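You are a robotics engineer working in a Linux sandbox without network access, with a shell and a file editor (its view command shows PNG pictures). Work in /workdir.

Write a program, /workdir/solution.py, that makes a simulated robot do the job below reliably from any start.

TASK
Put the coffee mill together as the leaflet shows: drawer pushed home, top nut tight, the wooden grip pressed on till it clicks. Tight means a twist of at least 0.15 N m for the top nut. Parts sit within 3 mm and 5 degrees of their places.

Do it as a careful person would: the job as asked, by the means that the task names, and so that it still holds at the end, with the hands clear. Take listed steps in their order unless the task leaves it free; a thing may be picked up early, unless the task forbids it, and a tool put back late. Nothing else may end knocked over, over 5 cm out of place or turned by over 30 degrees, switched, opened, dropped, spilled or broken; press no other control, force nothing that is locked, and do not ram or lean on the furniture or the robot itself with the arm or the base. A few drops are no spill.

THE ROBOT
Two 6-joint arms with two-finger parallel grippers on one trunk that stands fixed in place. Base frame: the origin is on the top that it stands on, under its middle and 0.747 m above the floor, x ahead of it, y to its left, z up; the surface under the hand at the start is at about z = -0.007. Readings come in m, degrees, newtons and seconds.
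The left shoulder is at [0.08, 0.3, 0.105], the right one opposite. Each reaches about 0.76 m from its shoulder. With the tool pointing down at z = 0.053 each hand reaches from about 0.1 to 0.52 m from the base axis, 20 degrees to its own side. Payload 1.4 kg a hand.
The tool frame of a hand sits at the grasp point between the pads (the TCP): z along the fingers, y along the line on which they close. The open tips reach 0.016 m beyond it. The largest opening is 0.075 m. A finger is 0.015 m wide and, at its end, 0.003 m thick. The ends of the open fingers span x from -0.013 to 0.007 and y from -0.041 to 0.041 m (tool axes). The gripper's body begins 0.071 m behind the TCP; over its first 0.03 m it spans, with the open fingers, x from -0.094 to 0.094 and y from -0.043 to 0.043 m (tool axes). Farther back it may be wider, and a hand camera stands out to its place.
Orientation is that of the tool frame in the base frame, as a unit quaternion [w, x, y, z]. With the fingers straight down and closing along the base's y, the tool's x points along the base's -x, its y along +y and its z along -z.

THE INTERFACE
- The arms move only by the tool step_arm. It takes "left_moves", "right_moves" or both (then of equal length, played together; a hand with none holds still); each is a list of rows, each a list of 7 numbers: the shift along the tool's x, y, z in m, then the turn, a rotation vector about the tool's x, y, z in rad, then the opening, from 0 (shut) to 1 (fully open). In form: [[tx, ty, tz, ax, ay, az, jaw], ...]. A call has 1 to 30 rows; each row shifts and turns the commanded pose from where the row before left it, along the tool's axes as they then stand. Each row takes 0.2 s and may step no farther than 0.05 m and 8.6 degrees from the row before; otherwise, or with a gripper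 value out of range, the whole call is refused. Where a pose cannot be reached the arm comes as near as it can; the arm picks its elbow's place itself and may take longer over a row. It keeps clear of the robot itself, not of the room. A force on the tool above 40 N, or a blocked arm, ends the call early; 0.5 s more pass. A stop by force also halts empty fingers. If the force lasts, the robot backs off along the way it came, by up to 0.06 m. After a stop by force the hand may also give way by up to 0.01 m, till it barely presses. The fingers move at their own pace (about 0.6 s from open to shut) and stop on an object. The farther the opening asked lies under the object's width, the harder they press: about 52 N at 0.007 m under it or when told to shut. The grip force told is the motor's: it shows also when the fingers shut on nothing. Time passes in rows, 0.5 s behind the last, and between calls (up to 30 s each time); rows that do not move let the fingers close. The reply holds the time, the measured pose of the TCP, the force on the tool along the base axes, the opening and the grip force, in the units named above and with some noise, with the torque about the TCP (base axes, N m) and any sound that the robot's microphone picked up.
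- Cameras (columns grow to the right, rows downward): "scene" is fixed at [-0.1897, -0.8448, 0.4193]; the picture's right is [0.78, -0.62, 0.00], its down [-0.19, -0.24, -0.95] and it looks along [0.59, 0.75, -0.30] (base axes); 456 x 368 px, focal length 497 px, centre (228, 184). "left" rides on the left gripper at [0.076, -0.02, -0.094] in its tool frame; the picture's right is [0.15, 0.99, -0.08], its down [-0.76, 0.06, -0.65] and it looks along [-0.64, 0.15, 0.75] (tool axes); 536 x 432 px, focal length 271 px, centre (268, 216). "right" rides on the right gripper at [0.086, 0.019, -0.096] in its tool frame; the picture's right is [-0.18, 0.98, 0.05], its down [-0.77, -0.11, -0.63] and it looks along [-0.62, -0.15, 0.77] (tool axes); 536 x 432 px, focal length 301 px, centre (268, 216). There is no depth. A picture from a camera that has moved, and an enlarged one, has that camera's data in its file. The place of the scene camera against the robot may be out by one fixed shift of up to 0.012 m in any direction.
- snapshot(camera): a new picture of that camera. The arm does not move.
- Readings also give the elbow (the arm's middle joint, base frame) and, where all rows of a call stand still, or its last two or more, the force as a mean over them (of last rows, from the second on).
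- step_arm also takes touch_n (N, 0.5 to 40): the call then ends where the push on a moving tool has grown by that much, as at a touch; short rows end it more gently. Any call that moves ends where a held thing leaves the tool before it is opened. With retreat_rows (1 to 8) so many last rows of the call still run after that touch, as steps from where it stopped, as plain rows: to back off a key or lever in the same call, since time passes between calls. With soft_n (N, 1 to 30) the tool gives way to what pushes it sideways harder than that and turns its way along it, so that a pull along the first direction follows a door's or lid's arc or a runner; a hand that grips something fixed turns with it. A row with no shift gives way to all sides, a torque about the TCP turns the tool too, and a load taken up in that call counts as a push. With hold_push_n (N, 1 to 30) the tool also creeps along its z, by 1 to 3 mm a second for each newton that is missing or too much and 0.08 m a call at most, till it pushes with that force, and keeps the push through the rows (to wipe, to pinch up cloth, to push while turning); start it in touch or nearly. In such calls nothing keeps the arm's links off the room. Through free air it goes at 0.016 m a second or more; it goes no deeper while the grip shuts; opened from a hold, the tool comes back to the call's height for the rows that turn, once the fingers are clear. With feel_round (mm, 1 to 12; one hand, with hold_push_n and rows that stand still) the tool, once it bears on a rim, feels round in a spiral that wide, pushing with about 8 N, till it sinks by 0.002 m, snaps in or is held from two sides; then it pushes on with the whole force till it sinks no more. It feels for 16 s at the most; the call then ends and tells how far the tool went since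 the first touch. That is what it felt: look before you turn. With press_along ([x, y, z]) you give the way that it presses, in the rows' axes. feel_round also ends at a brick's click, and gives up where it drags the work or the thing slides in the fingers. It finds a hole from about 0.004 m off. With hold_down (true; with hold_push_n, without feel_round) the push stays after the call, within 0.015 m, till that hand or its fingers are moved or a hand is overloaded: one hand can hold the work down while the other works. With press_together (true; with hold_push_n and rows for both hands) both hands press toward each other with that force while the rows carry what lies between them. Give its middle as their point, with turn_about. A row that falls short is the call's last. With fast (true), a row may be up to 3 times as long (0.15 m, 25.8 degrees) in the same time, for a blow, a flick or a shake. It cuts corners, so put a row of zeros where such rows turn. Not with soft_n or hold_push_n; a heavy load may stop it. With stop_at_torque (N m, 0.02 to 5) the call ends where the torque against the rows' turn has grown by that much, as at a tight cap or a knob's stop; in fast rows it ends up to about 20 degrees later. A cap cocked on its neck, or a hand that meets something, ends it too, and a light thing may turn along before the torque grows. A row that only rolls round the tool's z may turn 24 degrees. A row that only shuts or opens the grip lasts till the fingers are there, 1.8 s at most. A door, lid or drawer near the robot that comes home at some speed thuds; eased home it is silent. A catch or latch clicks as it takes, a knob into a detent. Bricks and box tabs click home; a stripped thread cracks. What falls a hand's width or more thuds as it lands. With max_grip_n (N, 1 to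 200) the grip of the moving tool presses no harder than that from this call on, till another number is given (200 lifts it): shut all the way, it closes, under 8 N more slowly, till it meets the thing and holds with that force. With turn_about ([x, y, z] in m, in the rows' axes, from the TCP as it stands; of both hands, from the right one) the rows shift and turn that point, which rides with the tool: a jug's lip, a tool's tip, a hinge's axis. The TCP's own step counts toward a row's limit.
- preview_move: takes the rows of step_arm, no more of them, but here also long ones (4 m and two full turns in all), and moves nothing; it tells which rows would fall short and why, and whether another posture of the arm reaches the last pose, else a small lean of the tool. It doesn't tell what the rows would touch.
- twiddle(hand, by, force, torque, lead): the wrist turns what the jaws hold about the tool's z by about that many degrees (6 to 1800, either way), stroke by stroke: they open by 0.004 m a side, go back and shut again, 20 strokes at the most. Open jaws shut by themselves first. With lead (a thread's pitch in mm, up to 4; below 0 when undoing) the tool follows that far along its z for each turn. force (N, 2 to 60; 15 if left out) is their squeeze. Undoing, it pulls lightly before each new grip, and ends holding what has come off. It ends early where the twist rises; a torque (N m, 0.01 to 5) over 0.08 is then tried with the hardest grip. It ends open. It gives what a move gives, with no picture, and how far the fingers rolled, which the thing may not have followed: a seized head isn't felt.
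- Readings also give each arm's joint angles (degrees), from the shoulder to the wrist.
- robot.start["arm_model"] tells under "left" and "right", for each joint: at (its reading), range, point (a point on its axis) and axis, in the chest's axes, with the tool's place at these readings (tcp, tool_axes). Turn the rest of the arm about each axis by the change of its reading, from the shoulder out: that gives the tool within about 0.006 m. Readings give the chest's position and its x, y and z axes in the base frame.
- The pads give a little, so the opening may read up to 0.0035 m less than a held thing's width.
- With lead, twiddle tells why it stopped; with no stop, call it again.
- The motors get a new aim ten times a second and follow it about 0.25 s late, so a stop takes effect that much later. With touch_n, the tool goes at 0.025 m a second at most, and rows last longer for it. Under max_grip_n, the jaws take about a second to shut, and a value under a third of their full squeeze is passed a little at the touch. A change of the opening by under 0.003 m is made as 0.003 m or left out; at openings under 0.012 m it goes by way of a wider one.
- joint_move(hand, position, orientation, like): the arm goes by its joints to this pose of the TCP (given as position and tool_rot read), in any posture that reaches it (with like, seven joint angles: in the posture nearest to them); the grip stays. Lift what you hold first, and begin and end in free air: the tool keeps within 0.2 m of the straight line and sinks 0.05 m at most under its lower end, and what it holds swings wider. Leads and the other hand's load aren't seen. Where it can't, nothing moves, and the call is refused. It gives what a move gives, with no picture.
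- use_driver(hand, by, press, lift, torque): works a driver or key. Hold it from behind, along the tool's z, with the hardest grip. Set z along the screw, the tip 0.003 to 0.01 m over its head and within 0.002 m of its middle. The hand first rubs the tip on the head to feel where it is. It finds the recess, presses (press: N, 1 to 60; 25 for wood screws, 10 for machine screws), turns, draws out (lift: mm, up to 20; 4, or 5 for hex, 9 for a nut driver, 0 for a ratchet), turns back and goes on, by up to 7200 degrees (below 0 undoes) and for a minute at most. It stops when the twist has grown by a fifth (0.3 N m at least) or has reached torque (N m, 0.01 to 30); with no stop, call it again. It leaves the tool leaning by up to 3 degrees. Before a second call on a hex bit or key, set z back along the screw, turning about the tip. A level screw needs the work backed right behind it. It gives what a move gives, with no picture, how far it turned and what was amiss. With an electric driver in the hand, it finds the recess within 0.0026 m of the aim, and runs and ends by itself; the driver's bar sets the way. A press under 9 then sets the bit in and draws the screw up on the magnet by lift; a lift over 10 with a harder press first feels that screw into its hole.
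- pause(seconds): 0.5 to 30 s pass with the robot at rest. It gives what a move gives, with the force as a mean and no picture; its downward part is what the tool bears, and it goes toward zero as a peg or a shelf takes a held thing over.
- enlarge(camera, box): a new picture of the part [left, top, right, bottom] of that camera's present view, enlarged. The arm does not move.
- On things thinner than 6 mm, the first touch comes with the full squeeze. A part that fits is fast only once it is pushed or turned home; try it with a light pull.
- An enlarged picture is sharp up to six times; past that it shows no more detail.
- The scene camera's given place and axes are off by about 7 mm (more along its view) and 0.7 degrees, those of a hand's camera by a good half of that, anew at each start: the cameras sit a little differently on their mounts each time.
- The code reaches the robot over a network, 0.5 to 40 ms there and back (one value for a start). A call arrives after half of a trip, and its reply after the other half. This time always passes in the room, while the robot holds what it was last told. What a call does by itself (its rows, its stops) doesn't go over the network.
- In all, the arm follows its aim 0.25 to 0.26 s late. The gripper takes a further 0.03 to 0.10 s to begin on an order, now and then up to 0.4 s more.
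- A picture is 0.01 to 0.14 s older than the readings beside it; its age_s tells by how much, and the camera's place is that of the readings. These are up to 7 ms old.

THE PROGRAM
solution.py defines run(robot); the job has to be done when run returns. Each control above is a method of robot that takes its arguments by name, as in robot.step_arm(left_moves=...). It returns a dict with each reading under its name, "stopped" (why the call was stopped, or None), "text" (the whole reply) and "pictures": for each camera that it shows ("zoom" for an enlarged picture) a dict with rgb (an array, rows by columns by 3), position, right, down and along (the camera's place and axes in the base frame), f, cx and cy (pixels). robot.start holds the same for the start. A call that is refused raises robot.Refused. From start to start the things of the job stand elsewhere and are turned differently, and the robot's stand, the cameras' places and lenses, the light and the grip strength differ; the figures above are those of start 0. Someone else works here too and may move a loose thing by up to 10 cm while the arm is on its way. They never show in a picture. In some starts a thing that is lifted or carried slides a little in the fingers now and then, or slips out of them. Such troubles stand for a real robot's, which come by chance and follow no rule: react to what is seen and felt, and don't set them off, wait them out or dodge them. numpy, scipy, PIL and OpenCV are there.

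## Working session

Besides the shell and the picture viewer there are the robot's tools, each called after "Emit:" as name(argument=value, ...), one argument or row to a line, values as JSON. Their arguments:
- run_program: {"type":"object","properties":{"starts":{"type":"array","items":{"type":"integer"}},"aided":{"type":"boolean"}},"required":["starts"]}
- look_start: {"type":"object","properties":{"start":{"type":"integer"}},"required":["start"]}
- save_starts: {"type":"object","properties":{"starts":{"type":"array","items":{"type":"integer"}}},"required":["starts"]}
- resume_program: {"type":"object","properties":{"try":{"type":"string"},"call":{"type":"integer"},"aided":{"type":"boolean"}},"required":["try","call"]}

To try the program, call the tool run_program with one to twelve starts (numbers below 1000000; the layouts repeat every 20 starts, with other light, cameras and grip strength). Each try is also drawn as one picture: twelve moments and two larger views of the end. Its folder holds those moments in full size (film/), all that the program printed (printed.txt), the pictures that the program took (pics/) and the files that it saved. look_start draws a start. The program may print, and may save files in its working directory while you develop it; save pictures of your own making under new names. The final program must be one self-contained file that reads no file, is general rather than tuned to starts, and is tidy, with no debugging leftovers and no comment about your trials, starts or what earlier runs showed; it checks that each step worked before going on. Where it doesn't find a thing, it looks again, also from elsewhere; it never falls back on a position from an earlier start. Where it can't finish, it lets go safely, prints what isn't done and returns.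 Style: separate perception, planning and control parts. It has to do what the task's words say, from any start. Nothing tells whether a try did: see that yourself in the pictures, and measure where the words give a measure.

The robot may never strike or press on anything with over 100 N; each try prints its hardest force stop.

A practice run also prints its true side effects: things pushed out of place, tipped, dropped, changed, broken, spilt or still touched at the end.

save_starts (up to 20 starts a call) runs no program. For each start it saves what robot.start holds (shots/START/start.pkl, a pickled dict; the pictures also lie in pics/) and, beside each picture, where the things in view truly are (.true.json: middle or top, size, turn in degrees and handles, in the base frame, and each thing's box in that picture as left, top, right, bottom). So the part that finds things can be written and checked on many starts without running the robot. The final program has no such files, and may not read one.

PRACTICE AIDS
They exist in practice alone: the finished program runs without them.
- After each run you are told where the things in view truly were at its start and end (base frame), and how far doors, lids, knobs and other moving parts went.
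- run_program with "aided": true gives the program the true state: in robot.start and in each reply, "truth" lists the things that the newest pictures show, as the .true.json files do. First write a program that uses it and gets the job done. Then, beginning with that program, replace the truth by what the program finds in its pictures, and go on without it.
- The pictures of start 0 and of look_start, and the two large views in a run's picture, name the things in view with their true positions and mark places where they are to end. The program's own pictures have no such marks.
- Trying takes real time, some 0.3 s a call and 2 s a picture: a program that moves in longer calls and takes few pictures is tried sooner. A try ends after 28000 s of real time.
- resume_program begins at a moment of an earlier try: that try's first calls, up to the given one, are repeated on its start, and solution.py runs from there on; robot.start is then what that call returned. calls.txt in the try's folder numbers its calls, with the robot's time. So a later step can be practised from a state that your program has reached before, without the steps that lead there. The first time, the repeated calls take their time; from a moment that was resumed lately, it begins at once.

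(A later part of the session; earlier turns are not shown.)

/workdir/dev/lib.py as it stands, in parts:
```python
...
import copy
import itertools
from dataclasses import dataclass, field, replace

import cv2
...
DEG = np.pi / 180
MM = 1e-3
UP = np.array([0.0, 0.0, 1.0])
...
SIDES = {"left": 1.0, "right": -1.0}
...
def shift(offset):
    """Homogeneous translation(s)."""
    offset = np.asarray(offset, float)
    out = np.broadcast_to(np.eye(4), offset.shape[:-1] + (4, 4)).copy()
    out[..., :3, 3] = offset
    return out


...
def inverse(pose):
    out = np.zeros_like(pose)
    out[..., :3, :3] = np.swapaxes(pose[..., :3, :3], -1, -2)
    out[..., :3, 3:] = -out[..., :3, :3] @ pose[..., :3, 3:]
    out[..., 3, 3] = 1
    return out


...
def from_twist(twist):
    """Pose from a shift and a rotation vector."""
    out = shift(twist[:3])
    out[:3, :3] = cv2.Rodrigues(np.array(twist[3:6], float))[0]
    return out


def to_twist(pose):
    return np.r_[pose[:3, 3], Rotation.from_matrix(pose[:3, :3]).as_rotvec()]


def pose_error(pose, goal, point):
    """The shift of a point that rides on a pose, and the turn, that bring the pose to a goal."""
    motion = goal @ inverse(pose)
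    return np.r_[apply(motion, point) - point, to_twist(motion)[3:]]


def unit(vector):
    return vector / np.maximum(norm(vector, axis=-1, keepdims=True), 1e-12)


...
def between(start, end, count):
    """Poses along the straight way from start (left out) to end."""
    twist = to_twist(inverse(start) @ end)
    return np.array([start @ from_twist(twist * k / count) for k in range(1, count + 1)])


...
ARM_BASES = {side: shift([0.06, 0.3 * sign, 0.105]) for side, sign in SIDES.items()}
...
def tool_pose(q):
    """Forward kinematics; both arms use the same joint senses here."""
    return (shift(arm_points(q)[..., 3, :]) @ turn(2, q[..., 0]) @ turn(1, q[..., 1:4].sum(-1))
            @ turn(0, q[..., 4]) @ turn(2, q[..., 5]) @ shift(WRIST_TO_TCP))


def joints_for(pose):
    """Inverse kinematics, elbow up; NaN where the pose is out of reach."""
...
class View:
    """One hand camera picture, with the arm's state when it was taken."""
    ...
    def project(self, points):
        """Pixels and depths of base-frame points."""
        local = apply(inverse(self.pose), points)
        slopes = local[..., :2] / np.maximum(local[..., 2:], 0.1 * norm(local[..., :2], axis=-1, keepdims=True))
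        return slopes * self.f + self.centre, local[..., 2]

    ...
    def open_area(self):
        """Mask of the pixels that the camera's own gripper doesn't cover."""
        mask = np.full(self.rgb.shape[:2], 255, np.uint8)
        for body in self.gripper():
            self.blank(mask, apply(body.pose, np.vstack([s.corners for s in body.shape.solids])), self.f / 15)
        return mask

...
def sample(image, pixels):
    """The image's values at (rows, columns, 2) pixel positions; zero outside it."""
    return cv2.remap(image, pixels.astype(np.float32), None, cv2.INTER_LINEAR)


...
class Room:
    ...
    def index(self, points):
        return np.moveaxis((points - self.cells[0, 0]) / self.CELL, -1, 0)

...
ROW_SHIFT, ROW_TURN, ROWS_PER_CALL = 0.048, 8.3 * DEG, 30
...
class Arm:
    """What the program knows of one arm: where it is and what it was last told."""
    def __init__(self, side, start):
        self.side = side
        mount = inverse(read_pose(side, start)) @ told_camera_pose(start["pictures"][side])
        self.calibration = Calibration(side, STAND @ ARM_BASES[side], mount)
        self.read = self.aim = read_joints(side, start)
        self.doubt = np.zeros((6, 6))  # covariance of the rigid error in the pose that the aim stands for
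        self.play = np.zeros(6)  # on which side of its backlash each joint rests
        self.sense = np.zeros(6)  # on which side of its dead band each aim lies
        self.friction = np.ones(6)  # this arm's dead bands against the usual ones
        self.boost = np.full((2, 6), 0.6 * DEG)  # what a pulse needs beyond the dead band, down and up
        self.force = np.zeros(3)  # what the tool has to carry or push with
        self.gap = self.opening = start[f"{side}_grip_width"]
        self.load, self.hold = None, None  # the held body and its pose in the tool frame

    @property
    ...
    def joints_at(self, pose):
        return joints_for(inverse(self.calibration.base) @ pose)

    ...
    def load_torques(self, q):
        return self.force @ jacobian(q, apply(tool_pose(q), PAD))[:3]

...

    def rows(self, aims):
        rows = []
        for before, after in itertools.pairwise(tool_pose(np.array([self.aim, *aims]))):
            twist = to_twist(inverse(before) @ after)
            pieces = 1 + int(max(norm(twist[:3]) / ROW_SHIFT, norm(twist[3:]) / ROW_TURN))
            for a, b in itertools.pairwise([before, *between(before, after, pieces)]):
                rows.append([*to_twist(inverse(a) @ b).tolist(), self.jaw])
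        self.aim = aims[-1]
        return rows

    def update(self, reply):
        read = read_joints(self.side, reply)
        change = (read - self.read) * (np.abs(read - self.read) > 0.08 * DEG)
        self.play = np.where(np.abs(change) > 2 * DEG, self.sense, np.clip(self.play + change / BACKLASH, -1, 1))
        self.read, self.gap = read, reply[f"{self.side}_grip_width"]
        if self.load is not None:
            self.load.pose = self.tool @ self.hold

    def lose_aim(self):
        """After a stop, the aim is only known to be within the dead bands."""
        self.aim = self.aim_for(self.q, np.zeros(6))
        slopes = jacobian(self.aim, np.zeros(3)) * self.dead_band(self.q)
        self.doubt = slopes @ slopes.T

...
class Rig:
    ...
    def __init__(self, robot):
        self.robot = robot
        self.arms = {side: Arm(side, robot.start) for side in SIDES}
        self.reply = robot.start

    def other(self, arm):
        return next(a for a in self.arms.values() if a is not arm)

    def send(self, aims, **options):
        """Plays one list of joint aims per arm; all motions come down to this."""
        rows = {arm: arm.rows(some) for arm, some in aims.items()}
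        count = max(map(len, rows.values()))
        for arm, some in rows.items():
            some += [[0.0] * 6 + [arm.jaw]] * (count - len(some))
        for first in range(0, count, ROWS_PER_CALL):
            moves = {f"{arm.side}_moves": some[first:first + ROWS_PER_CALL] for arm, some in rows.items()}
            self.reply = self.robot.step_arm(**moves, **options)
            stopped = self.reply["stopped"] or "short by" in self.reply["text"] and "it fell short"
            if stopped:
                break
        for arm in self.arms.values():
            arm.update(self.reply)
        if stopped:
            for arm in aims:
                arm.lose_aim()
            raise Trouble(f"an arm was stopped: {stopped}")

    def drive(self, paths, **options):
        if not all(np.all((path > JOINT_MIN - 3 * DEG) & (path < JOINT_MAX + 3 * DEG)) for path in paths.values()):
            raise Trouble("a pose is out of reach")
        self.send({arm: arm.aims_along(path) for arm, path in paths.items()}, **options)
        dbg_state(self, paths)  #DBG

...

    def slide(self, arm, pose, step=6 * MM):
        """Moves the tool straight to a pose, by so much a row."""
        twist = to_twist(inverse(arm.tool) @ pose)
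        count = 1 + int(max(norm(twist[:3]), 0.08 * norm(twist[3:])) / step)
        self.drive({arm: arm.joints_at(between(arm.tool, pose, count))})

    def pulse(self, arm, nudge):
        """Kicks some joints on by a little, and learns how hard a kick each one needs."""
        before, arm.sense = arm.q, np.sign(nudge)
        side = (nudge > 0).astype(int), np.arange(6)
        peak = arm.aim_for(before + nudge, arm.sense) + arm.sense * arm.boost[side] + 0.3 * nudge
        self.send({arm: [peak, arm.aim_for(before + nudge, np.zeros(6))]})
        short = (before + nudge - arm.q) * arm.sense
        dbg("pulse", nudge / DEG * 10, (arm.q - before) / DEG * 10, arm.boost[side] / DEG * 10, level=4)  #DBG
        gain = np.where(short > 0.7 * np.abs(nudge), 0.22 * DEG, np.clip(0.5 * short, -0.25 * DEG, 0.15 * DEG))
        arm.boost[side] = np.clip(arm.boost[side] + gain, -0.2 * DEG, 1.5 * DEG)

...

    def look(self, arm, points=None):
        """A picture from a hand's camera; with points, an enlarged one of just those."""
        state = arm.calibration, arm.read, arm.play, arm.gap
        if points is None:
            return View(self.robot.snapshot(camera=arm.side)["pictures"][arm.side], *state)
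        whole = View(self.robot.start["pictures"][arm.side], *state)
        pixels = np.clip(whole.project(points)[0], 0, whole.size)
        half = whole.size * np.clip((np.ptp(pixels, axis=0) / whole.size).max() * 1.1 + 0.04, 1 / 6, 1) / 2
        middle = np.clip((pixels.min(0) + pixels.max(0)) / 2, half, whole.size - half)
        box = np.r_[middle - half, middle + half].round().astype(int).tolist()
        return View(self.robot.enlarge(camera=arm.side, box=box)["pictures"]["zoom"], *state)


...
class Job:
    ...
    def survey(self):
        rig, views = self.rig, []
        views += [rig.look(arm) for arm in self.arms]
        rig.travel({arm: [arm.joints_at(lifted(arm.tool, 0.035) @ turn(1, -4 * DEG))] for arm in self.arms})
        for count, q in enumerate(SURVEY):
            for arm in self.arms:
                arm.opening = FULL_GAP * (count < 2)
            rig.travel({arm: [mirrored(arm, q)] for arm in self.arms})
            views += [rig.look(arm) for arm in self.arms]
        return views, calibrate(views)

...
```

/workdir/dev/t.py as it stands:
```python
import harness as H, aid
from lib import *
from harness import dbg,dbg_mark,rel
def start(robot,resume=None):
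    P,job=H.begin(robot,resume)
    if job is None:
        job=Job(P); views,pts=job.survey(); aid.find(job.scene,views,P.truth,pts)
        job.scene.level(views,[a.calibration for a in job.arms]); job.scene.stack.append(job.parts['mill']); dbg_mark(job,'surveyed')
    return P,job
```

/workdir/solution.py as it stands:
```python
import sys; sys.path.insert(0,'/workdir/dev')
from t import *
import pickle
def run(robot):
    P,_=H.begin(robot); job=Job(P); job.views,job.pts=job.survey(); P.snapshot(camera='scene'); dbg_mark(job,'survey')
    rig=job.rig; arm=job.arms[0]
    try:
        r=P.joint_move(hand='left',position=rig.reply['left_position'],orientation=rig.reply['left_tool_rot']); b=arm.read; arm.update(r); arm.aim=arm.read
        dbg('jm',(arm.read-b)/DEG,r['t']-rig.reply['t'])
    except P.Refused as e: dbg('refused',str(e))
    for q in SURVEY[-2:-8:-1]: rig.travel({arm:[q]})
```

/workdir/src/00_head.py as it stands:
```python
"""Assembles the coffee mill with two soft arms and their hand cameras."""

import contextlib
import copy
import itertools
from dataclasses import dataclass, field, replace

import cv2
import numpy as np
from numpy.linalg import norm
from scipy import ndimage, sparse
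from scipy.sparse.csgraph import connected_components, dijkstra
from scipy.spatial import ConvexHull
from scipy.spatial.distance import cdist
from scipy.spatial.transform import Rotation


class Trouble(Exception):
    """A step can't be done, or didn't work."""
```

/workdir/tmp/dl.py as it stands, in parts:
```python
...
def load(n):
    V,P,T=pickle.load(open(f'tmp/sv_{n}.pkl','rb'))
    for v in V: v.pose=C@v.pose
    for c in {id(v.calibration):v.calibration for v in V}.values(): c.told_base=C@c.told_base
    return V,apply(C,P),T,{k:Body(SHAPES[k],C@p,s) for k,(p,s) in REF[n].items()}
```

```bash
cd /workdir && cat runs/025_start6/solution.py; ./lg 025 0 'trim|viewp|l at|r at|fit' | head -42 | cut -c1-170; ./lg 027 0 'trim|viewp|l at|r at|fit' | cut -c1-200
```

```text
import sys; sys.path.insert(0,'/workdir/dev')
from t import *
def run(robot):
    P,job=start(robot,(23,408)); rig=job.rig; nut=job.parts['nut']; arm,oth=job.arms
    back=heading(arm.calibration.base[:3,3]-nut.pose[:3,3]); a=heading(oth.calibration.base[:3,3]-nut.pose[:3,3])+25*DEG
    post=lambda r: pinch(nut.pose[:3,3]*[1,1,0]+[r*np.cos(a),r*np.sin(a),.172],a-5*DEG,75*DEG)
    def tool(y): return pinch(nut.point((0,0,5)),back+np.asarray(y)*DEG,np.full(np.shape(y),30*DEG))
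    arm.opening=41*MM
    rig.slide(arm,lifted(tool(0),20*MM)); rig.slide(arm,tool(0))
    job.go(oth,oth.joints_at(post(.11))); rig.slide(oth,post(.066))
    y0=0
    for k in range(10):
        rig.drive({arm:arm.joints_at(tool(np.linspace(y0,52,2+int((52-y0)/8))[1:]))})
        T=tool(52); rig.trim(arm,T,apply(T,PAD),spread(1,1.2,1.5,3))
        arm.opening=0; rig.drive({arm:np.array([arm.q]*5)},max_grip_n=15)
        rig.drive({arm:arm.joints_at(tool(np.linspace(52,-52,15)[1:]))}); dbg('torque',np.array(rig.reply['left_wrist_torque'])*100,rig.reply['right_ft_force'],rig.reply['left_gripper_force'])
        rig.relax(arm); rig.set_gap(arm,41*MM); y0=-52
        v=rig.look(oth,np.vstack([nut.corners(),job.parts['collar'].corners()]))
        dbg(rel('nut'),rel('crank'),P.truth['mill body']['centre'])
    dbg_mark(job,'strokes')
409 l at [262.7 12. 238.3] miss [-1.2 2.8 1.8] dq [.1 -.9 .7 -.2 .2 .7] F [-1.1 4.2 -3.5] gap 40.7
410 l at [262.2 10 215.2] miss [-1.7 .8 -1.3] dq [-.2 -.5 .8 -.4 -.2 0] F [4.6 -4.4 3.7] gap 40.7
411 r at [243.2 -110.2 178.1] miss [-2.5 1.2 -3.6] dq [.6 -.6 1.1 -.8 .6 .8] F [.2 1.3 2.8] gap .0
412 r at [255.3 -69.4 182.5] miss [2.2 -1.4 .7] dq [-.4 .3 -.6 .7 .1 0] F [-2.4 -3.4 -3.1] gap .0
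413 l at [261. 2.7 217.3] miss [-.9 -3.1 .9] dq [-.4 -.6 .8 -1.6 .2 2.2] F [-.9 6.1 -5.5] gap 40.7
414 l at [261.2 7.4 217.2] miss [-.4 1.5 0] dq [0 0 0 .4 -.2 -.2] F [2. -3.1 3.5] gap 40.7
418 l at [261.8 5.8 216.8] miss [.1 .1 0] dq [0 0 0 0 -.1 0] F [2.4 -4.3 2.9] gap 23.1
419 l at [267.2 10.3 216.7] miss [-.6 .5 .2] dq [-.2 -.7 .9 -1.1 -.7 -2.3] F [-5.3 3.5 .5] gap 23.1
419 torque [4. -2. 5.] [-1.6, -1.6, -3.8] 14.60
420 l at [265.9 10.5 217.1] miss [-1.3 .2 .4] dq [-.1 0 -.1 .5 .3 1.1] F [4.5 -1.1 3.1] gap 23.1
421 l at [266.2 10.1 217.1] miss [.3 -.4 0] dq [0 0 0 -.1 0 -.1] F [1.9 -1.9 2.2] gap 41.1
422 TRUE nut c=[2. 1. 204.5] yaw -131 tilt 1 z [195. 213.] TRUE crank c=[31. -28. 188.5] yaw -45 tilt 6 z [169. 207.] [.272, .002, .05]
423 l at [262.1 2. 216.8] miss [.2 -3.8 .3] dq [-.3 -.4 .7 -1.8 .3 2.4] F [-2.1 6.2 -5.6] gap 41.1
424 l at [262.5 5.6 217.1] miss [.7 -.1 .7] dq [0 0 -.2 0 -.1 0] F [2.2 -3.2 2.6] gap 41.1
425 l at [262.9 5.8 217.2] miss [.3 .1 .1] dq [0 0 0 0 -.2 0] F [2.6 -3.7 3.8] gap 23.1
426 l at [267.3 9.6 216.7] miss [-.5 -.2 .2] dq [-.2 -.6 .7 -1. -.6 -2.3] F [-5.8 3.4 -.4] gap 23.1
426 torque [4. -5. 12.] [-2.9, -3.5, -3.4] 13.60
427 l at [266.8 9.6 217.] miss [-.5 0 .3] dq [0 0 -.1 .3 .3 .9] F [4.1 -2.9 5.5] gap 23.1
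428 l at [266.4 9.2 216.6] miss [-.3 -.4 -.5] dq [-.1 0 .1 -.1 .1 0] F [.3 .3 -1.3] gap 41.1
429 TRUE nut c=[1. 0 204.5] yaw 126 tilt 0 z [195. 213.] TRUE crank c=[-34. -22. 188.5] yaw -148 tilt 6 z [169. 207.] [.272, .002, .05]
430 l at [260.7 2.9 216.3] miss [-1.2 -2.9 -.2] dq [-.4 -1. 1.5 -2.2 .3 2.5] F [-1.2 6.3 -4.5] gap 41.1
431 l at [261.6 7. 216.] miss [-.1 1.2 -.3] dq [-.1 0 .1 .2 -.4 -.3] F [3.1 -4.5 3.1] gap 41.1
435 l at [261.8 5.3 216.1] miss [0 .2 -.1] dq [0 0 .1 0 0 0] F [2.8 -4.1 3.2] gap 23.1
436 l at [267.7 10.1 215.7] miss [-.1 .3 -.8] dq [-.2 -.9 1.3 -1.5 -.9 -2.3] F [-4.7 2.3 -4.9] gap 22.7
436 torque [2. -5. 10] [-1.3, -2.8, -3.2] 14.60
437 l at [267.1 10.4 216.3] miss [-.6 .3 .6] dq [0 0 -.2 .4 .2 1.] F [4.6 -2.4 4.9] gap 22.7
438 l at [267. 9.9 215.1] miss [-.1 -.4 -1.2] dq [-.1 0 .3 -.3 0 -.1] F [1.9 -2.6 1.4] gap 40.8
439 TRUE nut c=[2. 2. 204.5] yaw 25 tilt 1 z [195. 213.] TRUE crank c=[-13. 39.9 188.5] yaw 111 tilt 6 z [169. 207.] [.272, .002, .05]
440 l at [261.1 2.6 215.8] miss [-.9 -3.1 -.7] dq [-.4 -.8 1.5 -2.1 .3 2.3] F [-1.1 6. -5.] gap 40.8
441 l at [261.4 8.1 213.9] miss [-.5 2.3 -1.9] dq [-.1 0 .3 .4 -.4 -.2] F [3.4 -4.6 3.6] gap 40.8
451 l at [259.9 3.6 218.6] miss [-1.9 -2.4 2.2] dq [-.6 -.4 .2 -.6 -.3 .2] F [1.3 -5.4 2.3] gap 40.8
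453 l at [261.2 5.3 216.3] miss [-.2 .5 -.9] dq [0 0 .2 0 0 .1] F [2.4 -2.2 3.4] gap 23.5
454 l at [266.5 9.1 216.] miss [-1.3 -.7 -.5] dq [-.5 -.8 1.2 -1.5 -.9 -2.5] F [-4.9 2.8 0] gap 23.1
454 torque [2. 5. 9.] [-3.7, -3.3, -3.6] 14.50
455 l at [266.2 9.1 216.4] miss [-.3 0 .5] dq [0 0 -.1 .3 .2 .8] F [5.4 -3.6 4.1] gap 23.1
456 l at [266.3 9.2 215.8] miss [.1 .1 -.6] dq [0 0 .2 -.1 0 0] F [1.7 -1. 1.4] gap 41.2
457 TRUE nut c=[2. 2. 204.5] yaw -75 tilt 1 z [194. 213.] TRUE crank c=[0 43. 188.5] yaw 92 tilt 6 z [169. 207.] [.272, .002, .05]
458 l at [260.9 3.4 215.5] miss [-1. -2.3 -1.] dq [-.3 -1.2 1.9 -2.4 .4 2.3] F [-.8 6.5 -4.6] gap 41.2
459 l at [261. 8.4 211.2] miss [-.9 2.5 -4.4] dq [-.1 .3 .6 .5 -.5 -.6] F [3.4 -5.5 4.] gap 41.2
464 l at [262. 4.6 216.7] miss [.5 -.9 .2] dq [0 0 0 -.3 0 .1] F [1. -2.5 3.2] gap 23.1
465 l at [266.2 9.2 215.8] miss [-1.5 -.6 -.6] dq [-.4 -.7 1.1 -1. -.3 -.4] F [-4.5 3.3 .2] gap 22.9
465 torque [6. -4. 10] [-2.2, -3.0, -3.0] 12.30
722 l at [261.3 .6 205.1] miss [-.7 -5.3 -5.4] dq [-.6 -1.1 2.9 -3.6 .1 1.5] F [-1.6 6.5 -4.5] gap 41.0
723 l at [262.3 3.6 206.2] miss [.8 -2.4 -4.1] dq [-.3 0 1.1 -1.1 -.7 -.9] F [2.7 -2.8 2.] gap 41.0
724 l at [260.2 3.4 205.4] miss [-1.6 -2.7 -5.] dq [-.7 -.1 1.4 -1.2 -.6 -.4] F [.2 -3.5 .8] gap 41.0
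726 l at [261.7 6.1 202.8] miss [.8 1.3 -1.2] dq [0 -.7 1.3 -1. -.5 -.1] F [1.6 -3.3 4.7] gap 22.6
727 l at [262.7 7. 203.2] miss [.6 .3 -7.2] dq [-.2 -.6 2.5 -1.8 -.9 -1.1] F [1.3 -5.1 4.5] gap 22.5
728 torque [0 13. 22.] [-3.4, -2.6, -3.6] 57.00 yaw 41.0 TRUE nut c=[-1. 1. 198.5] yaw 28 tilt 1 z [188. 207.] TRUE crank c=[0 41. 190.5] yaw 88 tilt 1 z [176. 205.]
729 l at [263.4 7.8 203.1] miss [1.1 .4 -7.3] dq [-.1 -.4 2.2 -1.6 -.7 -1.2] F [1.1 -4.8 3.5] gap 22.5
730 torque [-15. 7. 22.] [-3.9, -3.4, -3.3] 56.40 yaw 31.2 TRUE nut c=[-2. 2. 198.5] yaw 19 tilt 1 z [188. 207.] TRUE crank c=[0 41. 190.5] yaw 88 tilt 1 z [176. 205.]
731 l at [263.9 8.5 203.1] miss [1.1 .4 -7.3] dq [-.1 -.4 2.2 -1.7 -.9 -1.3] F [1.8 -4.3 2.8] gap 22.4
732 torque [-7. 7. 24.] [-3.4, -2.3, -2.9] 57.20 yaw 21.4 TRUE nut c=[-2. 2. 198.5] yaw 9 tilt 1 z [188. 207.] TRUE crank c=[0 41. 190.5] yaw 87 tilt 1 z [176. 205.]
732 MARK x
733 l at [264.7 9.6 203.] miss [1.4 .9 -7.4] dq [0 -.9 2.8 -2.3 -.9 -1.3] F [2.3 -3.8 3.7] gap 22.4
734 torque [6. 13. 31.] [-3.6, -2.9, -1.5] 57.80 yaw 11.5 TRUE nut c=[-2. 1. 198.5] yaw -1 tilt 1 z [188. 207.] TRUE crank c=[1. 41. 190.5] yaw 87 tilt 1 z [176. 205.]
735 l at [264.7 9.3 202.9] miss [.9 .1 -7.5] dq [-.2 -.7 2.6 -2.2 -1. -1.6] F [1.5 -3. 5.] gap 22.4
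736 torque [-10 18. 30] [-3.5, -2.9, -2.4] 57.40 yaw 1.7 TRUE nut c=[-2. 2. 198.5] yaw -10 tilt 1 z [188. 207.] TRUE crank c=[1. 42. 190.5] yaw 87 tilt 1 z [176. 205.]
736 MARK x
737 l at [265.3 10.3 202.6] miss [.8 .7 -7.9] dq [-.3 -1. 3. -2.5 -1.6 -2.8] F [-3.1 3.9 -4.7] gap 22.4
738 torque [-18. 11. 47.] [-5.3, -3.5, -1.4] 56.80 yaw -7.1 TRUE nut c=[-2. 1. 198.5] yaw -17 tilt 1 z [188. 207.] TRUE crank c=[3. 39.9 191.5] yaw 82 tilt 1 z [176. 205.]
739 l at [267.4 11. 203.1] miss [2.2 1.1 -7.4] dq [-.1 -.8 2.7 -2.6 -1.9 -3.8] F [-3.3 3.9 -4.7] gap 22.4
740 torque [-22. 14. 60] [-6.6, -4.1, -1.1] 56.80 yaw -15.9 TRUE nut c=[-4. 0 198.5] yaw -24 tilt 2 z [189. 207.] TRUE crank c=[6. 38.9 191.5] yaw 76 tilt 2 z [177. 206.]
741 l at [267.5 11.2 202.7] miss [1.5 1.2 -7.7] dq [-.2 -1.1 3.1 -2.8 -1.6 -2.2] F [-3.2 3.9 -4.7] gap 22.5
742 torque [-5. 17. 38.] [-6.2, -2.7, -1.8] 57.10 yaw -27.9 TRUE nut c=[-3. 0 198.5] yaw -35 tilt 1 z [188. 207.] TRUE crank c=[6. 39.9 191.5] yaw 78 tilt 1 z [176. 205.]
743 l at [268.7 11.1 202.7] miss [1.9 1.1 -7.7] dq [-.1 -1. 3. -2.8 -1.4 -2.1] F [-3.6 4.5 -6.2] gap 22.5
744 torque [-10 14. 36.] [-6.5, -3.0, -1.0] 56.90 yaw -38.0 TRUE nut c=[-3. 1. 198.5] yaw -45 tilt 1 z [188. 207.] TRUE crank c=[6. 39.9 191.5] yaw 78 tilt 1 z [176. 205.]
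745 l at [271.6 12.2 202.8] miss [4. 2.4 -7.7] dq [.2 -1.1 3.1 -3.1 -1.6 -3.] F [-3.7 2.3 -5.7] gap 22.5
746 torque [2. 19. 53.] [-6.0, -.4, -2.0] 57.30 yaw -46.9 TRUE nut c=[-2. 1.8 198.5] yaw -51 tilt 1 z [188. 207.] TRUE crank c=[6.9 41.4 191.5] yaw 77 tilt 1 z [176. 205.]
```

```bash
cd /workdir && for r in 025 026; do ./lg $r 0 'trim|viewp|r at|fit' | grep -A1 -E "TRUE nut" | grep "l at" | cut -c1-120; done; diff runs/025_start6/solution.py runs/026_start6/solution.py; ./lg 026 0 | grep -E "torque|TEXT|TRUE" | cut -c1-150 | paste - - | tail -22; head -c 600 runs/026_start6/calls.txt
```

```text
423 l at [262.1 2. 216.8] miss [.2 -3.8 .3] dq [-.3 -.4 .7 -1.8 .3 2.4] F [-2.1 6.2 -5.6] gap 41.1
430 l at [260.7 2.9 216.3] miss [-1.2 -2.9 -.2] dq [-.4 -1. 1.5 -2.2 .3 2.5] F [-1.2 6.3 -4.5] gap 41.1
440 l at [261.1 2.6 215.8] miss [-.9 -3.1 -.7] dq [-.4 -.8 1.5 -2.1 .3 2.3] F [-1.1 6. -5.] gap 40.8
458 l at [260.9 3.4 215.5] miss [-1. -2.3 -1.] dq [-.3 -1.2 1.9 -2.4 .4 2.3] F [-.8 6.5 -4.6] gap 41.2
469 l at [261.5 1.9 216.2] miss [-.4 -3.9 -.3] dq [-.4 -.8 1.3 -2.2 .3 2.4] F [.4 6.6 -5.] gap 41.0
481 l at [259.1 3.3 215.8] miss [-2.8 -2.4 -.7] dq [-.8 -.9 1.5 -1.6 -.3 .8] F [-.6 6. -6.6] gap 41.0
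491 l at [260.5 1.3 215.7] miss [-1.4 -4.4 -.8] dq [-.6 -.7 1.4 -2.2 .2 2.1] F [-1.8 6. -5.2] gap 41.2
509 l at [259.6 3. 214.7] miss [-2.3 -2.8 -1.8] dq [-.6 -1.2 2.2 -2.5 .2 2.2] F [-1. 5.1 -5.3] gap 41.1
527 l at [260.7 .7 215.2] miss [-1.3 -5.1 -1.3] dq [-.6 -.7 1.5 -2.4 .1 2.1] F [-.7 5.2 -4.6] gap 40.8
554 l at [261.1 1.7 211.8] miss [-.8 -4. -2.5] dq [-.5 -.9 1.9 -2.6 .2 2.2] F [-2. 6.2 -4.6] gap 41.2
563 l at [259.2 1.2 212.1] miss [-2.7 -4.5 -1.8] dq [-.7 -1. 1.9 -2.5 .2 1.8] F [-.6 5.3 -5.3] gap 41.1
571 l at [260.6 .7 212.7] miss [-1.3 -5.1 -1.] dq [-.6 -.6 1.2 -2.2 .2 2.] F [-2.3 5.6 -5.4] gap 40.8
580 l at [259.9 .3 211.2] miss [-2. -5.5 -2.2] dq [-.8 -.8 1.8 -2.6 .2 1.9] F [-2.1 6. -4.5] gap 41.1
589 l at [259.8 .2 211.4] miss [-2.1 -5.6 -1.8] dq [-.8 -.9 1.9 -2.7 .1 1.8] F [-1.2 6. -5.] gap 41.3
598 l at [260 2.1 210.1] miss [-1.9 -3.7 -2.8] dq [-.6 -.9 1.9 -2.2 .1 .8] F [-1.5 5.6 -5.4] gap 41.0
607 l at [260.7 -.7 210.4] miss [-1.2 -6.5 -2.2] dq [-.8 -.6 1.5 -2.6 0 1.8] F [-.3 6. -4.2] gap 40.8
614 l at [259.5 1.6 208.2] miss [-2.4 -4.2 -4.1] dq [-.7 -1.1 2.6 -2.9 .1 1.8] F [-1.5 6.9 -5.6] gap 41.2
623 l at [260.3 4.6 208.6] miss [-1.6 -1.2 -3.4] dq [-.5 -1.3 2.6 -2.3 -.4 .3] F [-.6 7.2 -4.9] gap 41.3
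2a3
> import pickle
4,6c5,10
<     P,job=start(robot,(23,408)); rig=job.rig; nut=job.parts['nut']; arm,oth=job.arms
<     back=heading(arm.calibration.base[:3,3]-nut.pose[:3,3]); a=heading(oth.calibration.base[:3,3]-nut.pose[:3,3])+25*DEG
<     post=lambda r: pinch(nut.pose[:3,3]*[1,1,0]+[r*np.cos(a),r*np.sin(a),.172],a-5*DEG,75*DEG)
---
>     P,job=start(robot,(25,544)); rig=job.rig; nut=job.parts['nut']; arm,oth=job.arms
>     rec=[]; old=Rig.send
>     def send(s,aims,**k):
>         old(s,aims,**k); rec.append((P.n,arm.aim.copy(),arm.read.copy(),np.r_[s.reply['left_ft_force'],s.reply['left_wrist_torque']],arm.gap,np.array(aims.get(arm,[]))))
>     Rig.send=send
>     back=heading(arm.calibration.base[:3,3]-nut.pose[:3,3])
8,12c12,13
<     arm.opening=41*MM
<     rig.slide(arm,lifted(tool(0),20*MM)); rig.slide(arm,tool(0))
<     job.go(oth,oth.joints_at(post(.11))); rig.slide(oth,post(.066))
<     y0=0
<     for k in range(10):
---
>     y0=-52; nut.pose=lifted(nut.pose,-2*MM)
>     for k in range(20):
14c15
<         T=tool(52); rig.trim(arm,T,apply(T,PAD),spread(1,1.2,1.5,3))
---
>         T=tool(52); rig.trim(arm,T,apply(T,PAD),spread(1.5,2,2,3),tries=3)
17c18,19
<         rig.relax(arm); rig.set_gap(arm,41*MM); y0=-52
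---
>         tq=rig.reply['left_wrist_torque'][2]
>         rig.relax(arm); rig.set_gap(arm,41*MM); nut.pose=lifted(nut.pose,-.27*MM*(k<15))
20c22,24
<     dbg_mark(job,'strokes')
---
>         if k>8: dbg_mark(job,'strokes')
>         if tq>.25: break
>     pickle.dump(rec,open('rec.pkl','wb'))
550 torque [-1. -8. 10] [-2.4, -1.7, -3.1] 14.90	553 TRUE nut c=[1. 2. 202.5] yaw -46 tilt 1 z [192. 211.] TRUE crank c=[-1. 43. 189.5] yaw 92 tilt 4 z [171. 207.] [.272, .002, .05]
559 torque [10 0 8.] [-1.3, -3.1, -3.1] 15.10	562 TRUE nut c=[1. 2. 202.5] yaw -143 tilt 1 z [192. 211.] TRUE crank c=[0 43. 188.5] yaw 92 tilt 6 z [170 207.] [.272, .002, .05]
567 torque [1. -1. 11.] [-1.8, -3.0, -2.6] 11.90	570 TRUE nut c=[1. 3. 201.5] yaw 119 tilt 1 z [192. 211.] TRUE crank c=[0 43. 188.5] yaw 92 tilt 6 z [169. 207.] [.272, .002, .05]
576 torque [2. -8. 9.] [-2.0, -2.6, -3.1] 14.20	579 TRUE nut c=[1. 2. 201.5] yaw 20 tilt 1 z [192. 210] TRUE crank c=[0 43. 189.5] yaw 92 tilt 5 z [171. 207.] [.272, .002, .05]
585 torque [6. -1. 8.] [-2.6, -3.3, -2.5] 13.40	588 TRUE nut c=[1. 2. 201.5] yaw -77 tilt 1 z [191. 210] TRUE crank c=[0 43. 188.5] yaw 92 tilt 6 z [169. 207.] [.272, .002, .05]
594 torque [6. -3. 9.] [-2.1, -2.3, -2.7] 12.10	597 TRUE nut c=[1. 2. 200.5] yaw -177 tilt 1 z [191. 210] TRUE crank c=[0 43. 189.5] yaw 92 tilt 5 z [171. 207.] [.272, .002, .05]
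603 torque [0 -4. 7.] [-2.6, -2.6, -1.5] 13.70	606 TRUE nut c=[1. 2. 200.5] yaw 88 tilt 1 z [191. 210] TRUE crank c=[0 43. 189.5] yaw 92 tilt 5 z [171. 207.] [.272, .002, .05]
610 torque [1. 1. 12.] [-2.1, -2.9, -1.9] 14.50	613 TRUE nut c=[1. 3. 200.5] yaw -10 tilt 1 z [191. 209.] TRUE crank c=[0 43. 189.5] yaw 92 tilt 5 z [171. 207.] [.272, .002, .05]
619 torque [6. -3. 10] [-2.3, -2.1, -3.0] 13.40	622 TRUE nut c=[1. 2. 200.5] yaw -108 tilt 1 z [190 209.] TRUE crank c=[0 43. 189.5] yaw 92 tilt 5 z [171. 207.] [.272, .002, .05]
628 torque [5. -2. 12.] [-2.0, -2.3, -2.9] 13.50	631 TRUE nut c=[1. 3. 199.5] yaw 155 tilt 1 z [190 209.] TRUE crank c=[-1. 43. 189.5] yaw 92 tilt 5 z [171. 207.] [.272, .002, .05]
637 torque [4. 2. 9.] [-1.8, -3.1, -2.1] 13.20	640 TRUE nut c=[1. 3. 199.5] yaw 59 tilt 1 z [190 209.] TRUE crank c=[0 43. 189.5] yaw 92 tilt 5 z [171. 207.] [.272, .002, .05]
646 torque [0 -5. 8.] [-2.6, -2.1, -2.9] 14.40	649 TRUE nut c=[0 3. 199.5] yaw -39 tilt 1 z [190 208.] TRUE crank c=[-1. 43. 189.5] yaw 91 tilt 4 z [172. 206.] [.272, .002, .05]
655 torque [2. -6. 7.] [-2.1, -2.6, -2.3] 11.90	658 TRUE nut c=[0 1. 199.5] yaw -139 tilt 1 z [189. 208.] TRUE crank c=[-1. 42. 190.5] yaw 92 tilt 2 z [175. 206.] [.272, .002, .05]
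664 torque [2. -9. 12.] [-2.0, -1.0, -2.5] 11.90	667 TRUE nut c=[1. 2. 198.5] yaw 120 tilt 1 z [189. 208.] TRUE crank c=[-1. 42. 190.5] yaw 92 tilt 2 z [174. 206.] [.272, .002, .05]
673 torque [0 -5. 9.] [-2.1, -2.8, -2.3] 14.10	676 TRUE nut c=[1. 3. 198.5] yaw 20 tilt 1 z [189. 208.] TRUE crank c=[0 43. 190.5] yaw 92 tilt 2 z [174. 206.] [.272, .002, .05]
682 torque [2. -8. 9.] [-2.4, -2.1, -3.2] 13.30	685 TRUE nut c=[1. 3. 198.5] yaw -76 tilt 1 z [189. 207.] TRUE crank c=[-1. 43. 190.5] yaw 92 tilt 2 z [175. 205.] [.272, .002, .05]
691 torque [4. 0 24.] [-4.5, -2.1, -2.2] 12.10	694 TRUE nut c=[-1. 1. 198.5] yaw -174 tilt 1 z [188. 207.] TRUE crank c=[-2. 41. 191.5] yaw 91 tilt 1 z [176. 205.] [.272, .002, .05]
700 torque [3. 5. 20] [-2.7, -2.2, -2.0] 11.60	703 TRUE nut c=[0 1. 198.5] yaw 91 tilt 1 z [188. 207.] TRUE crank c=[-1. 41. 191.5] yaw 92 tilt 1 z [176. 205.] [.272, .002, .05]
709 torque [1. 2. 17.] [-2.0, -2.7, -2.5] 15.30	712 TRUE nut c=[-1. 1. 198.5] yaw 46 tilt 1 z [188. 207.] TRUE crank c=[-2. 41. 190.5] yaw 91 tilt 1 z [176. 205.] [.272, .002, .05]
718 torque [7. 5. 27.] [-2.9, -1.8, -2.3] 17.00	721 TRUE nut c=[0 2. 198.5] yaw 34 tilt 1 z [188. 207.] TRUE crank c=[0 42. 190.5] yaw 90 tilt 1 z [176. 205.] [.272, .002, .05]
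1 0.3 s snapshot
2 0.3 s snapshot
3 1.4 s step_arm
4 3.2 s step_arm
5 3.2 s snapshot
6 3.2 s snapshot
7 6.0 s step_arm
8 6.0 s snapshot
9 6.0 s snapshot
10 9.7 s step_arm
11 9.8 s snapshot
12 9.8 s snapshot
13 12.1 s step_arm
14 12.2 s snapshot
15 12.2 s snapshot
16 13.9 s step_arm
17 13.9 s snapshot
18 13.9 s snapshot
19 18.3 s step_arm
20 18.4 s snapshot
21 18.4 s snapshot
22 20.7 s step_arm
23 20.7 s snapshot
24 20.8 s snapshot
25 27.1 s step_arm
26 27.2 s snapshot
27 27.2 s snapshot
28 33.8 s step_arm
29 34.5 s step_arm
30 34.5 s snapshot
31 34.5 s snapshot
32 37.1 s step_arm
33 37.1 s sna
```

```bash
cd /workdir && cat runs/028_start6/solution.py; grep -E "learn" runs/028_start6/log.txt runs/029_start6/log.txt | cut -c1-170 | head -20; ls runs/028_start6 runs/029_start6 | head -40
```

```text
import sys; sys.path.insert(0,'/workdir/dev')
from t import *
import pickle
def run(robot):
    P,job=start(robot,(27,736)); rig=job.rig; nut=job.parts['nut']; arm,oth=job.arms
    back=heading(arm.calibration.base[:3,3]-nut.pose[:3,3])
    def tool(y): return pinch(nut.point((0,0,5)),back+np.asarray(y)*DEG,np.full(np.shape(y),30*DEG))
    y0=0
    for k in range(3):
      rig.relax(arm); rig.set_gap(arm,41*MM)
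      rig.drive({arm:arm.joints_at(tool(np.linspace(y0,50,2+int((52-y0)/8))[1:]))})
      T=tool(50); rig.trim(arm,T,apply(T,PAD),spread(1.5,2,2,3),tries=3)
      arm.opening=0; rig.drive({arm:np.array([arm.q]*5)},max_grip_n=200)
      for y in range(50,-50,-20):
        rig.drive({arm:arm.joints_at(tool(np.r_[np.linspace(y,y-20,7)[1:],[y-20]*3]))}); y0=y-20
        v=rig.look(oth,np.vstack([nut.corners(),job.parts['collar'].corners()])); t=P.truth
        dbg('torque',np.array(rig.reply['left_wrist_torque'])*100,rig.reply['right_ft_force'],'yaw %.1f'%(wrap(heading(arm.tool[:3,0])-back)/DEG),[t[n]['yaw'] for n in ('top nut','crank','burr shaft','mill body')],t['top nut']['centre'],t['top nut']['tilt'])
        if rig.reply['left_wrist_torque'][2]>.9: break
      dbg_mark(job,'x')
runs/029_start6/log.txt:763 992s learn [-1.  -0.1  0.2  1.2  0.5 -1.6] [-1.  1. -1.  1.  1. -1.] [11.2  9.3  9.9  8.9 11.9 14.2]
runs/029_start6/log.txt:764 997s learn [ 0.6  0.7 -0.9  2.2 -0.2 -0.9] [ 0.4  1.  -1.   1.  -1.  -1. ] [10.5  8.9  8.8 10.1 11.2 15.6]
runs/029_start6/log.txt:794 1029s learn [ 3.1 -1.4  2.9 -0.5  5.3 -4.1] [ 1. -1.  1. -1. -1.  1.] [10.5  8.5  8.9 10.6 10.7 15.6]
runs/028_start6:
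calls.txt
ck_0753.pkl
ck_0770.pkl
ck_0787.pkl
film
film.png
log.txt
pics
printed.txt
solution.py

runs/029_start6:
calls.txt
ck_0762.pkl
ck_0794.pkl
ck_0816.pkl
ck_0821.pkl
f0760_1_crank_mill.jpg
f0762_2_nut_mill.jpg
f0765_3_grip.jpg
f0793_4_grip.jpg
f0796_5_grip_crank.jpg
f0802_6_grip_crank.jpg
f0821_7_grip_mill.jpg
film
film.png
log.txt
pics
printed.txt
solution.py
```

```bash
cd /workdir && cat > tmp/dr.py <<'EOF'
from lib import *
import pickle
np.set_printoptions(precision=1,suppress=True,linewidth=200)
rec=pickle.load(open('runs/026_start6/rec.pkl','rb'))
def rows(a0,aims):
    out=[]
    for b,a in itertools.pairwise(tool_pose(np.array([a0,*aims]))):
        tw=to_twist(inverse(b)@a); n=1+int(max(norm(tw[:3])/ROW_SHIFT,norm(tw[3:])/ROW_TURN))
        out+=[to_twist(inverse(x)@y) for x,y in itertools.pairwise([b,*between(b,a,n)])]
    return out
hyp={'r4':lambda t:from_twist(t.round(4)),'r43':lambda t:from_twist(np.r_[t[:3].round(4),t[3:].round(3)]),'small':lambda t:from_twist(np.r_[t[:3]*(norm(t[:3])>5e-4),t[3:]*(norm(t[3:])>2e-3)])}
T={k:tool_pose(rec[0][1]) for k in hyp}; E=[]
for prev,r in itertools.pairwise(rec):
    if not len(r[5]): continue
    for tw in rows(prev[1],r[5]):
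        for k in hyp: T[k]=T[k]@hyp[k](tw)
    A=tool_pose(r[1]); u=[MM]*3+[DEG]*3
    if len(r[5])>10: E.append([pose_error(A,tool_pose(r[2]),A[:3,3])/u]+[pose_error(A,T[k],A[:3,3])/u for k in hyp])
E=np.array(E); E=(E[:-1:2]+E[1::2])/2
for e in E: print(*e)
EOF
./py tmp/dr.py
```

```text
[-1.4 -1.3 -2.2 -0.3 -0.6 -0.3] [ 0.  -0.  -0.1  0.  -0.   0. ] [ 0.  -0.  -0.2  0.2  0.1 -0. ] [ 0.  0.  0. -0.  0. -0.]
[-2.5 -0.4 -0.7 -0.4 -0.7  0. ] [-0.  -0.2 -0.1  0.  -0.   0. ] [-0.  -0.2 -0.1  0.5  0.2 -0. ] [ 0. -0.  0. -0.  0. -0.]
[-1.9 -1.9 -0.3 -0.4 -0.8 -0.6] [ 0.  -0.2 -0.2  0.  -0.   0. ] [ 0.  -0.1 -0.3  0.9  0.2 -0. ] [ 0. -0.  0.  0.  0.  0.]
[-2.3 -2.1 -2.3 -0.4 -0.7 -0.8] [ 0.2 -0.2 -0.3  0.  -0.   0. ] [ 0.2 -0.2 -0.5  1.2  0.3 -0.1] [ 0. -0.  0.  0.  0.  0.]
[-2.6 -2.1 -1.6 -0.6 -0.6 -0.1] [ 0.3 -0.3 -0.6  0.  -0.   0. ] [ 0.3 -0.2 -0.7  1.4  0.3 -0.1] [ 0. -0.  0.  0. -0. -0.]
[-1.9 -1.1 -3.1 -0.2 -0.4  0.4] [ 0.6 -0.3 -0.7  0.1 -0.   0. ] [ 0.6 -0.2 -0.8  1.7  0.2 -0.1] [ 0. -0.  0.  0. -0. -0.]
[-1.7 -2.7 -2.8 -0.3 -0.6 -0.3] [ 0.5 -0.2 -0.9  0.1 -0.   0.1] [ 0.6 -0.1 -1.1  1.9  0.3  0. ] [ 0. -0.  0.  0. -0. -0.]
[-2.6 -0.9 -3.2 -0.3 -0.8 -0.9] [ 0.5 -0.2 -1.1  0.1 -0.   0.1] [ 0.5  0.  -1.3  2.1  0.4  0.1] [ 0. -0.  0.  0. -0. -0.]
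[-1.9  0.8 -3.4 -0.1 -0.6  0.9] [ 0.5 -0.3 -1.3  0.1 -0.   0.1] [ 0.6 -0.  -1.5  2.4  0.3  0.1] [-0. -0.  0.  0. -0. -0.]
[-1.6 -0.8 -4.4  0.  -0.5  0.1] [ 0.4 -0.3 -1.6  0.1 -0.   0.1] [ 0.4 -0.1 -1.8  2.5  0.3  0.1] [-0. -0.  0.  0. -0. -0.]
[-1.3 -1.4 -3.  -0.4 -0.6  0. ] [ 0.4 -0.3 -1.9  0.1 -0.   0. ] [ 0.4  0.  -2.1  2.8  0.3  0.1] [ 0. -0.  0.  0.  0. -0.]
[-1.6 -0.5 -5.  -0.1 -0.5  0.7] [ 0.3 -0.3 -2.1  0.1 -0.1  0. ] [ 0.4  0.  -2.3  3.1  0.3 -0. ] [ 0. -0.  0.  0.  0. -0.]
[-1.7 -1.8 -5.3 -0.2 -0.5 -0.1] [ 0.2 -0.2 -2.2  0.2 -0.1  0.1] [ 0.3  0.1 -2.5  3.3  0.3 -0.1] [-0. -0.  0.  0.  0. -0.]
[-1.1 -1.2 -5.5 -0.2 -0.4  0.1] [ 0.3 -0.1 -2.3  0.2 -0.1  0.1] [ 0.4  0.2 -2.6  3.5  0.2 -0.1] [-0. -0.  0.  0.  0. -0.]
[-1.4 -2.7 -4.7 -0.4 -0.5 -0. ] [ 0.2 -0.3 -2.4  0.2 -0.1  0.1] [ 0.3  0.2 -2.7  3.8  0.2 -0. ] [-0. -0.  0.  0.  0. -0.]
[-0.9  1.3 -5.8  0.1 -0.5  1.2] [ 0.2 -0.3 -2.7  0.2 -0.1  0.1] [ 0.3  0.2 -3.   4.   0.3  0. ] [ 0. -0.  0.  0.  0. -0.]
[-0.5 -2.3 -4.9 -0.5 -0.5  0.4] [ 0.4 -0.5 -3.1  0.2 -0.1  0. ] [ 0.5  0.1 -3.5  4.2  0.3 -0. ] [ 0. -0.  0.  0.  0.  0.]
[-0.5 -2.3 -5.8 -0.5 -0.6  0.4] [ 0.5 -0.7 -3.5  0.2 -0.1  0.1] [ 0.6 -0.1 -3.9  4.5  0.5  0. ] [ 0. -0.  0.  0. -0.  0.]
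[-0.3 -0.8 -5.9 -0.6 -0.6  1.2] [ 0.6 -0.7 -3.7  0.2 -0.1  0.1] [ 0.7 -0.2 -4.1  4.7  0.5  0.1] [ 0. -0. -0.  0. -0.  0.]
```

```bash
cd /workdir
python3 - <<'EOF'
p='src/60_control.py'; s=open(p).read()
old=s[s.index("    def rows(self, aims)"):s.index("    def update(self")]
new='''    def rows(self, aims):
        """Rows to a tenth of a millimetre, whose rounding errors don't add up."""
        rows, told = [], tool_pose(self.aim)
        for goal in tool_pose(np.array(aims)):
            twist = to_twist(inverse(told) @ goal)
            for pose in between(told, goal, 1 + int(max(norm(twist[:3]) / ROW_SHIFT, norm(twist[3:]) / ROW_TURN))):
                rows.append([*to_twist(inverse(told) @ pose).round(4).tolist(), self.jaw])
                told = told @ from_twist(rows[-1])
        self.aim = joints_for(told)
        return rows

'''
s=s.replace(old,new)
s=s.replace('''        self.force = np.zeros(3)  # what the tool has to carry or push with
''','''        self.weight, self.force = 0.0, np.zeros(3)  # what the tool has to carry, and to push with
''')
s=s.replace('''        self.load, self.hold = None, None  # the held body and its pose in the tool frame
''','''        self.load, self.hold = None, np.eye(4)  # the held body and its pose in the tool frame
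        self.way = []  # the tool poses by which it has come in from free air
''')
s=s.replace("return self.force @ jacobian","return (self.force + self.weight * UP) @ jacobian")
s=s.replace('''    def lose_aim(self):''','''    def unload(self):
        self.load, self.hold, self.weight = None, np.eye(4), 0.0

    def lose_aim(self):''')
old=s[s.index("    def slide(self"):s.index("    def pulse(self")]
new='''    def slide(self, arm, pose, step=6 * MM):
        """Moves the tool straight to a pose, by so much a row; what it holds turns about its own origin."""
        twist = to_twist(inverse(arm.tool) @ pose)
        count = 1 + int(max(norm(twist[:3]), 0.08 * norm(twist[3:])) / step)
        self.drive({arm: arm.joints_at(between(arm.tool @ arm.hold, pose @ arm.hold, count) @ inverse(arm.hold))})

    def withdraw(self, arm):
        """Backs the tool out alongside the way by which it came in."""
        while len(arm.way) > 1:
            (outer, inner), arm.way = arm.way[-2:], arm.way[:-1]
            leg = unit(outer[:3, 3] - inner[:3, 3])
            left = (outer - arm.tool)[:3, 3] @ leg
            if left > 0:
                self.slide(arm, shift(left * leg) @ arm.tool @ from_twist(to_twist(inverse(inner) @ outer) * [0, 0, 0, 1, 1, 1]), 9 * MM)

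'''
s=s.replace(old,new)
s=s.replace('''        self.arms = {side: Arm(side, robot.start) for side in SIDES}
        self.reply = robot.start

    def other(self, arm):
        return next(a for a in self.arms.values() if a is not arm)
''','''        self.arms = [Arm(side, robot.start) for side in SIDES]
        self.reply = robot.start
        self.clicks = 0  # how many the microphone has picked up
''')
s=s.replace("for arm in self.arms.values():","for arm in self.arms:")
s=s.replace('''            stopped = self.reply["stopped"] or''','''            self.clicks += len(re.findall(r"heard:.*(snap|click)", self.reply["text"]))
            stopped = self.reply["stopped"] or''')
old=s[s.index("    def look(self"):]
new='''    def twist(self, arm):
        """The torque that works against a clockwise turn about the vertical, with the joints' friction."""
        return self.reply[f"{arm.side}_wrist_torque"][2]

    def view(self, arm, picture=None):
        return View(picture or self.robot.start["pictures"][arm.side], arm.calibration, arm.read, arm.play, arm.gap)

    def sees(self, arm, points):
        whole = self.view(arm)
        pixels, depth = whole.project(np.array([points]))
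        return np.mean((sample(whole.open_area(), pixels) == 255) & (depth > 0) & (depth < 0.5)) > 0.4

    def look(self, arm, points=None):
        """A picture from a hand's camera; with points, an enlarged one of just those."""
        if points is None:
            return self.view(arm, self.robot.snapshot(camera=arm.side)["pictures"][arm.side])
        whole = self.view(arm)
        pixels = np.clip(whole.project(points)[0], 0, whole.size)
        half = whole.size * np.clip((np.ptp(pixels, axis=0) / whole.size).max() * 1.1 + 0.06, 1 / 6, 1) / 2
        middle = np.clip((pixels.min(0) + pixels.max(0)) / 2, half, whole.size - half)
        box = np.r_[middle - half, middle + half].round().astype(int).tolist()
        return self.view(arm, self.robot.enlarge(camera=arm.side, box=box)["pictures"]["zoom"])
'''
s=s.replace(old,new)
open(p,'w').write(s)
p='src/00_head.py'; s=open(p).read(); s=s.replace("import itertools\n","import itertools\nimport re\n"); open(p,'w').write(s)
EOF
grep -n "0.985" src/*.py; cat > tmp/fk.py <<'EOF'
from lib import *
np.set_printoptions(precision=3,suppress=True)
for q in ([0,0,80,75,0,0],[10,-25,90,75,0,0],[10,-30,85,70,0,0]):
    T=ARM_BASES['left']@tool_pose(np.array(q)*DEG); print(T[:3,3],T[:3,2])
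EOF
./py tmp/fk.py; cat dev/draw.py; grep -h TEXT runs/0{18,19,2,3}*/log.txt | cut -d' ' -f3- | sed -E 's/[0-9.-]+/N/g' | sort | uniq -c | sort -rn | head
```

```text
src/10_geometry.py:138:    bend = np.arccos(np.where(np.abs(cosine) < 0.985, cosine, np.nan))
[0.373 0.3   0.234] [ 0.423  0.    -0.906]
[0.282 0.339 0.29 ] [ 0.633  0.112 -0.766]
[0.282 0.339 0.349] [ 0.807  0.142 -0.574]
import cv2,numpy as np
def overlay(fit,view,k=1,gam=.7,crop=False):
    im=(255*(view.rgb/255)**gam).astype(np.uint8); im=cv2.resize(im,None,fx=k,fy=k,interpolation=cv2.INTER_CUBIC); i=0; allp=[]
    for b,v,l in fit.outlines:
        n=len(l.points)
        if v is view:
            import lib
            e=b.shape.edges
            st=getattr(fit,'last',None)
            px=l.pixels+l.normals*((fit.slopes[i:i+n]@st)[:,None] if st is not None else 0); allp.append(px)
            for p,h in zip((px+.5)*k-.5,fit.hits[i:i+n]): cv2.circle(im,(int(p[0]*16),int(p[1]*16)),14,(0,255,0) if h>.5 else (255,0,255),-1,cv2.LINE_AA,4)
        i+=n
    if crop and allp:
        p=np.vstack(allp)*k; a=np.maximum(p.min(0)-15,0).astype(int); b=(p.max(0)+15).astype(int); im=im[a[1]:b[1],a[0]:b[0]]
    return im
def pack(ims,W=1900):
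    rows=[[]]
    for i in ims:
        if rows[-1] and sum(j.shape[1] for j in rows[-1])+i.shape[1]>W: rows.append([])
        rows[-1].append(i)
    out=[]
    for r in rows:
        h=max(i.shape[0] for i in r); out.append(np.hstack([np.pad(i,((0,h-i.shape[0]),(0,0),(0,0))) for i in r]))
    W=max(a.shape[1] for a in out)
    return np.vstack([np.pad(a,((0,0),(0,W-a.shape[1]),(0,0))) for a in out])
def patch(lib):
    old=lib.Fit.move
    def move(self,step): self.last=step; old(self,step)
    lib.Fit.move=move
      1 TEXT left hand out of reach, approached as far as the arm can: row N (row N: the arm would meet the other arm; short by N m and N degrees)
      1 TEXT heard: snap
```

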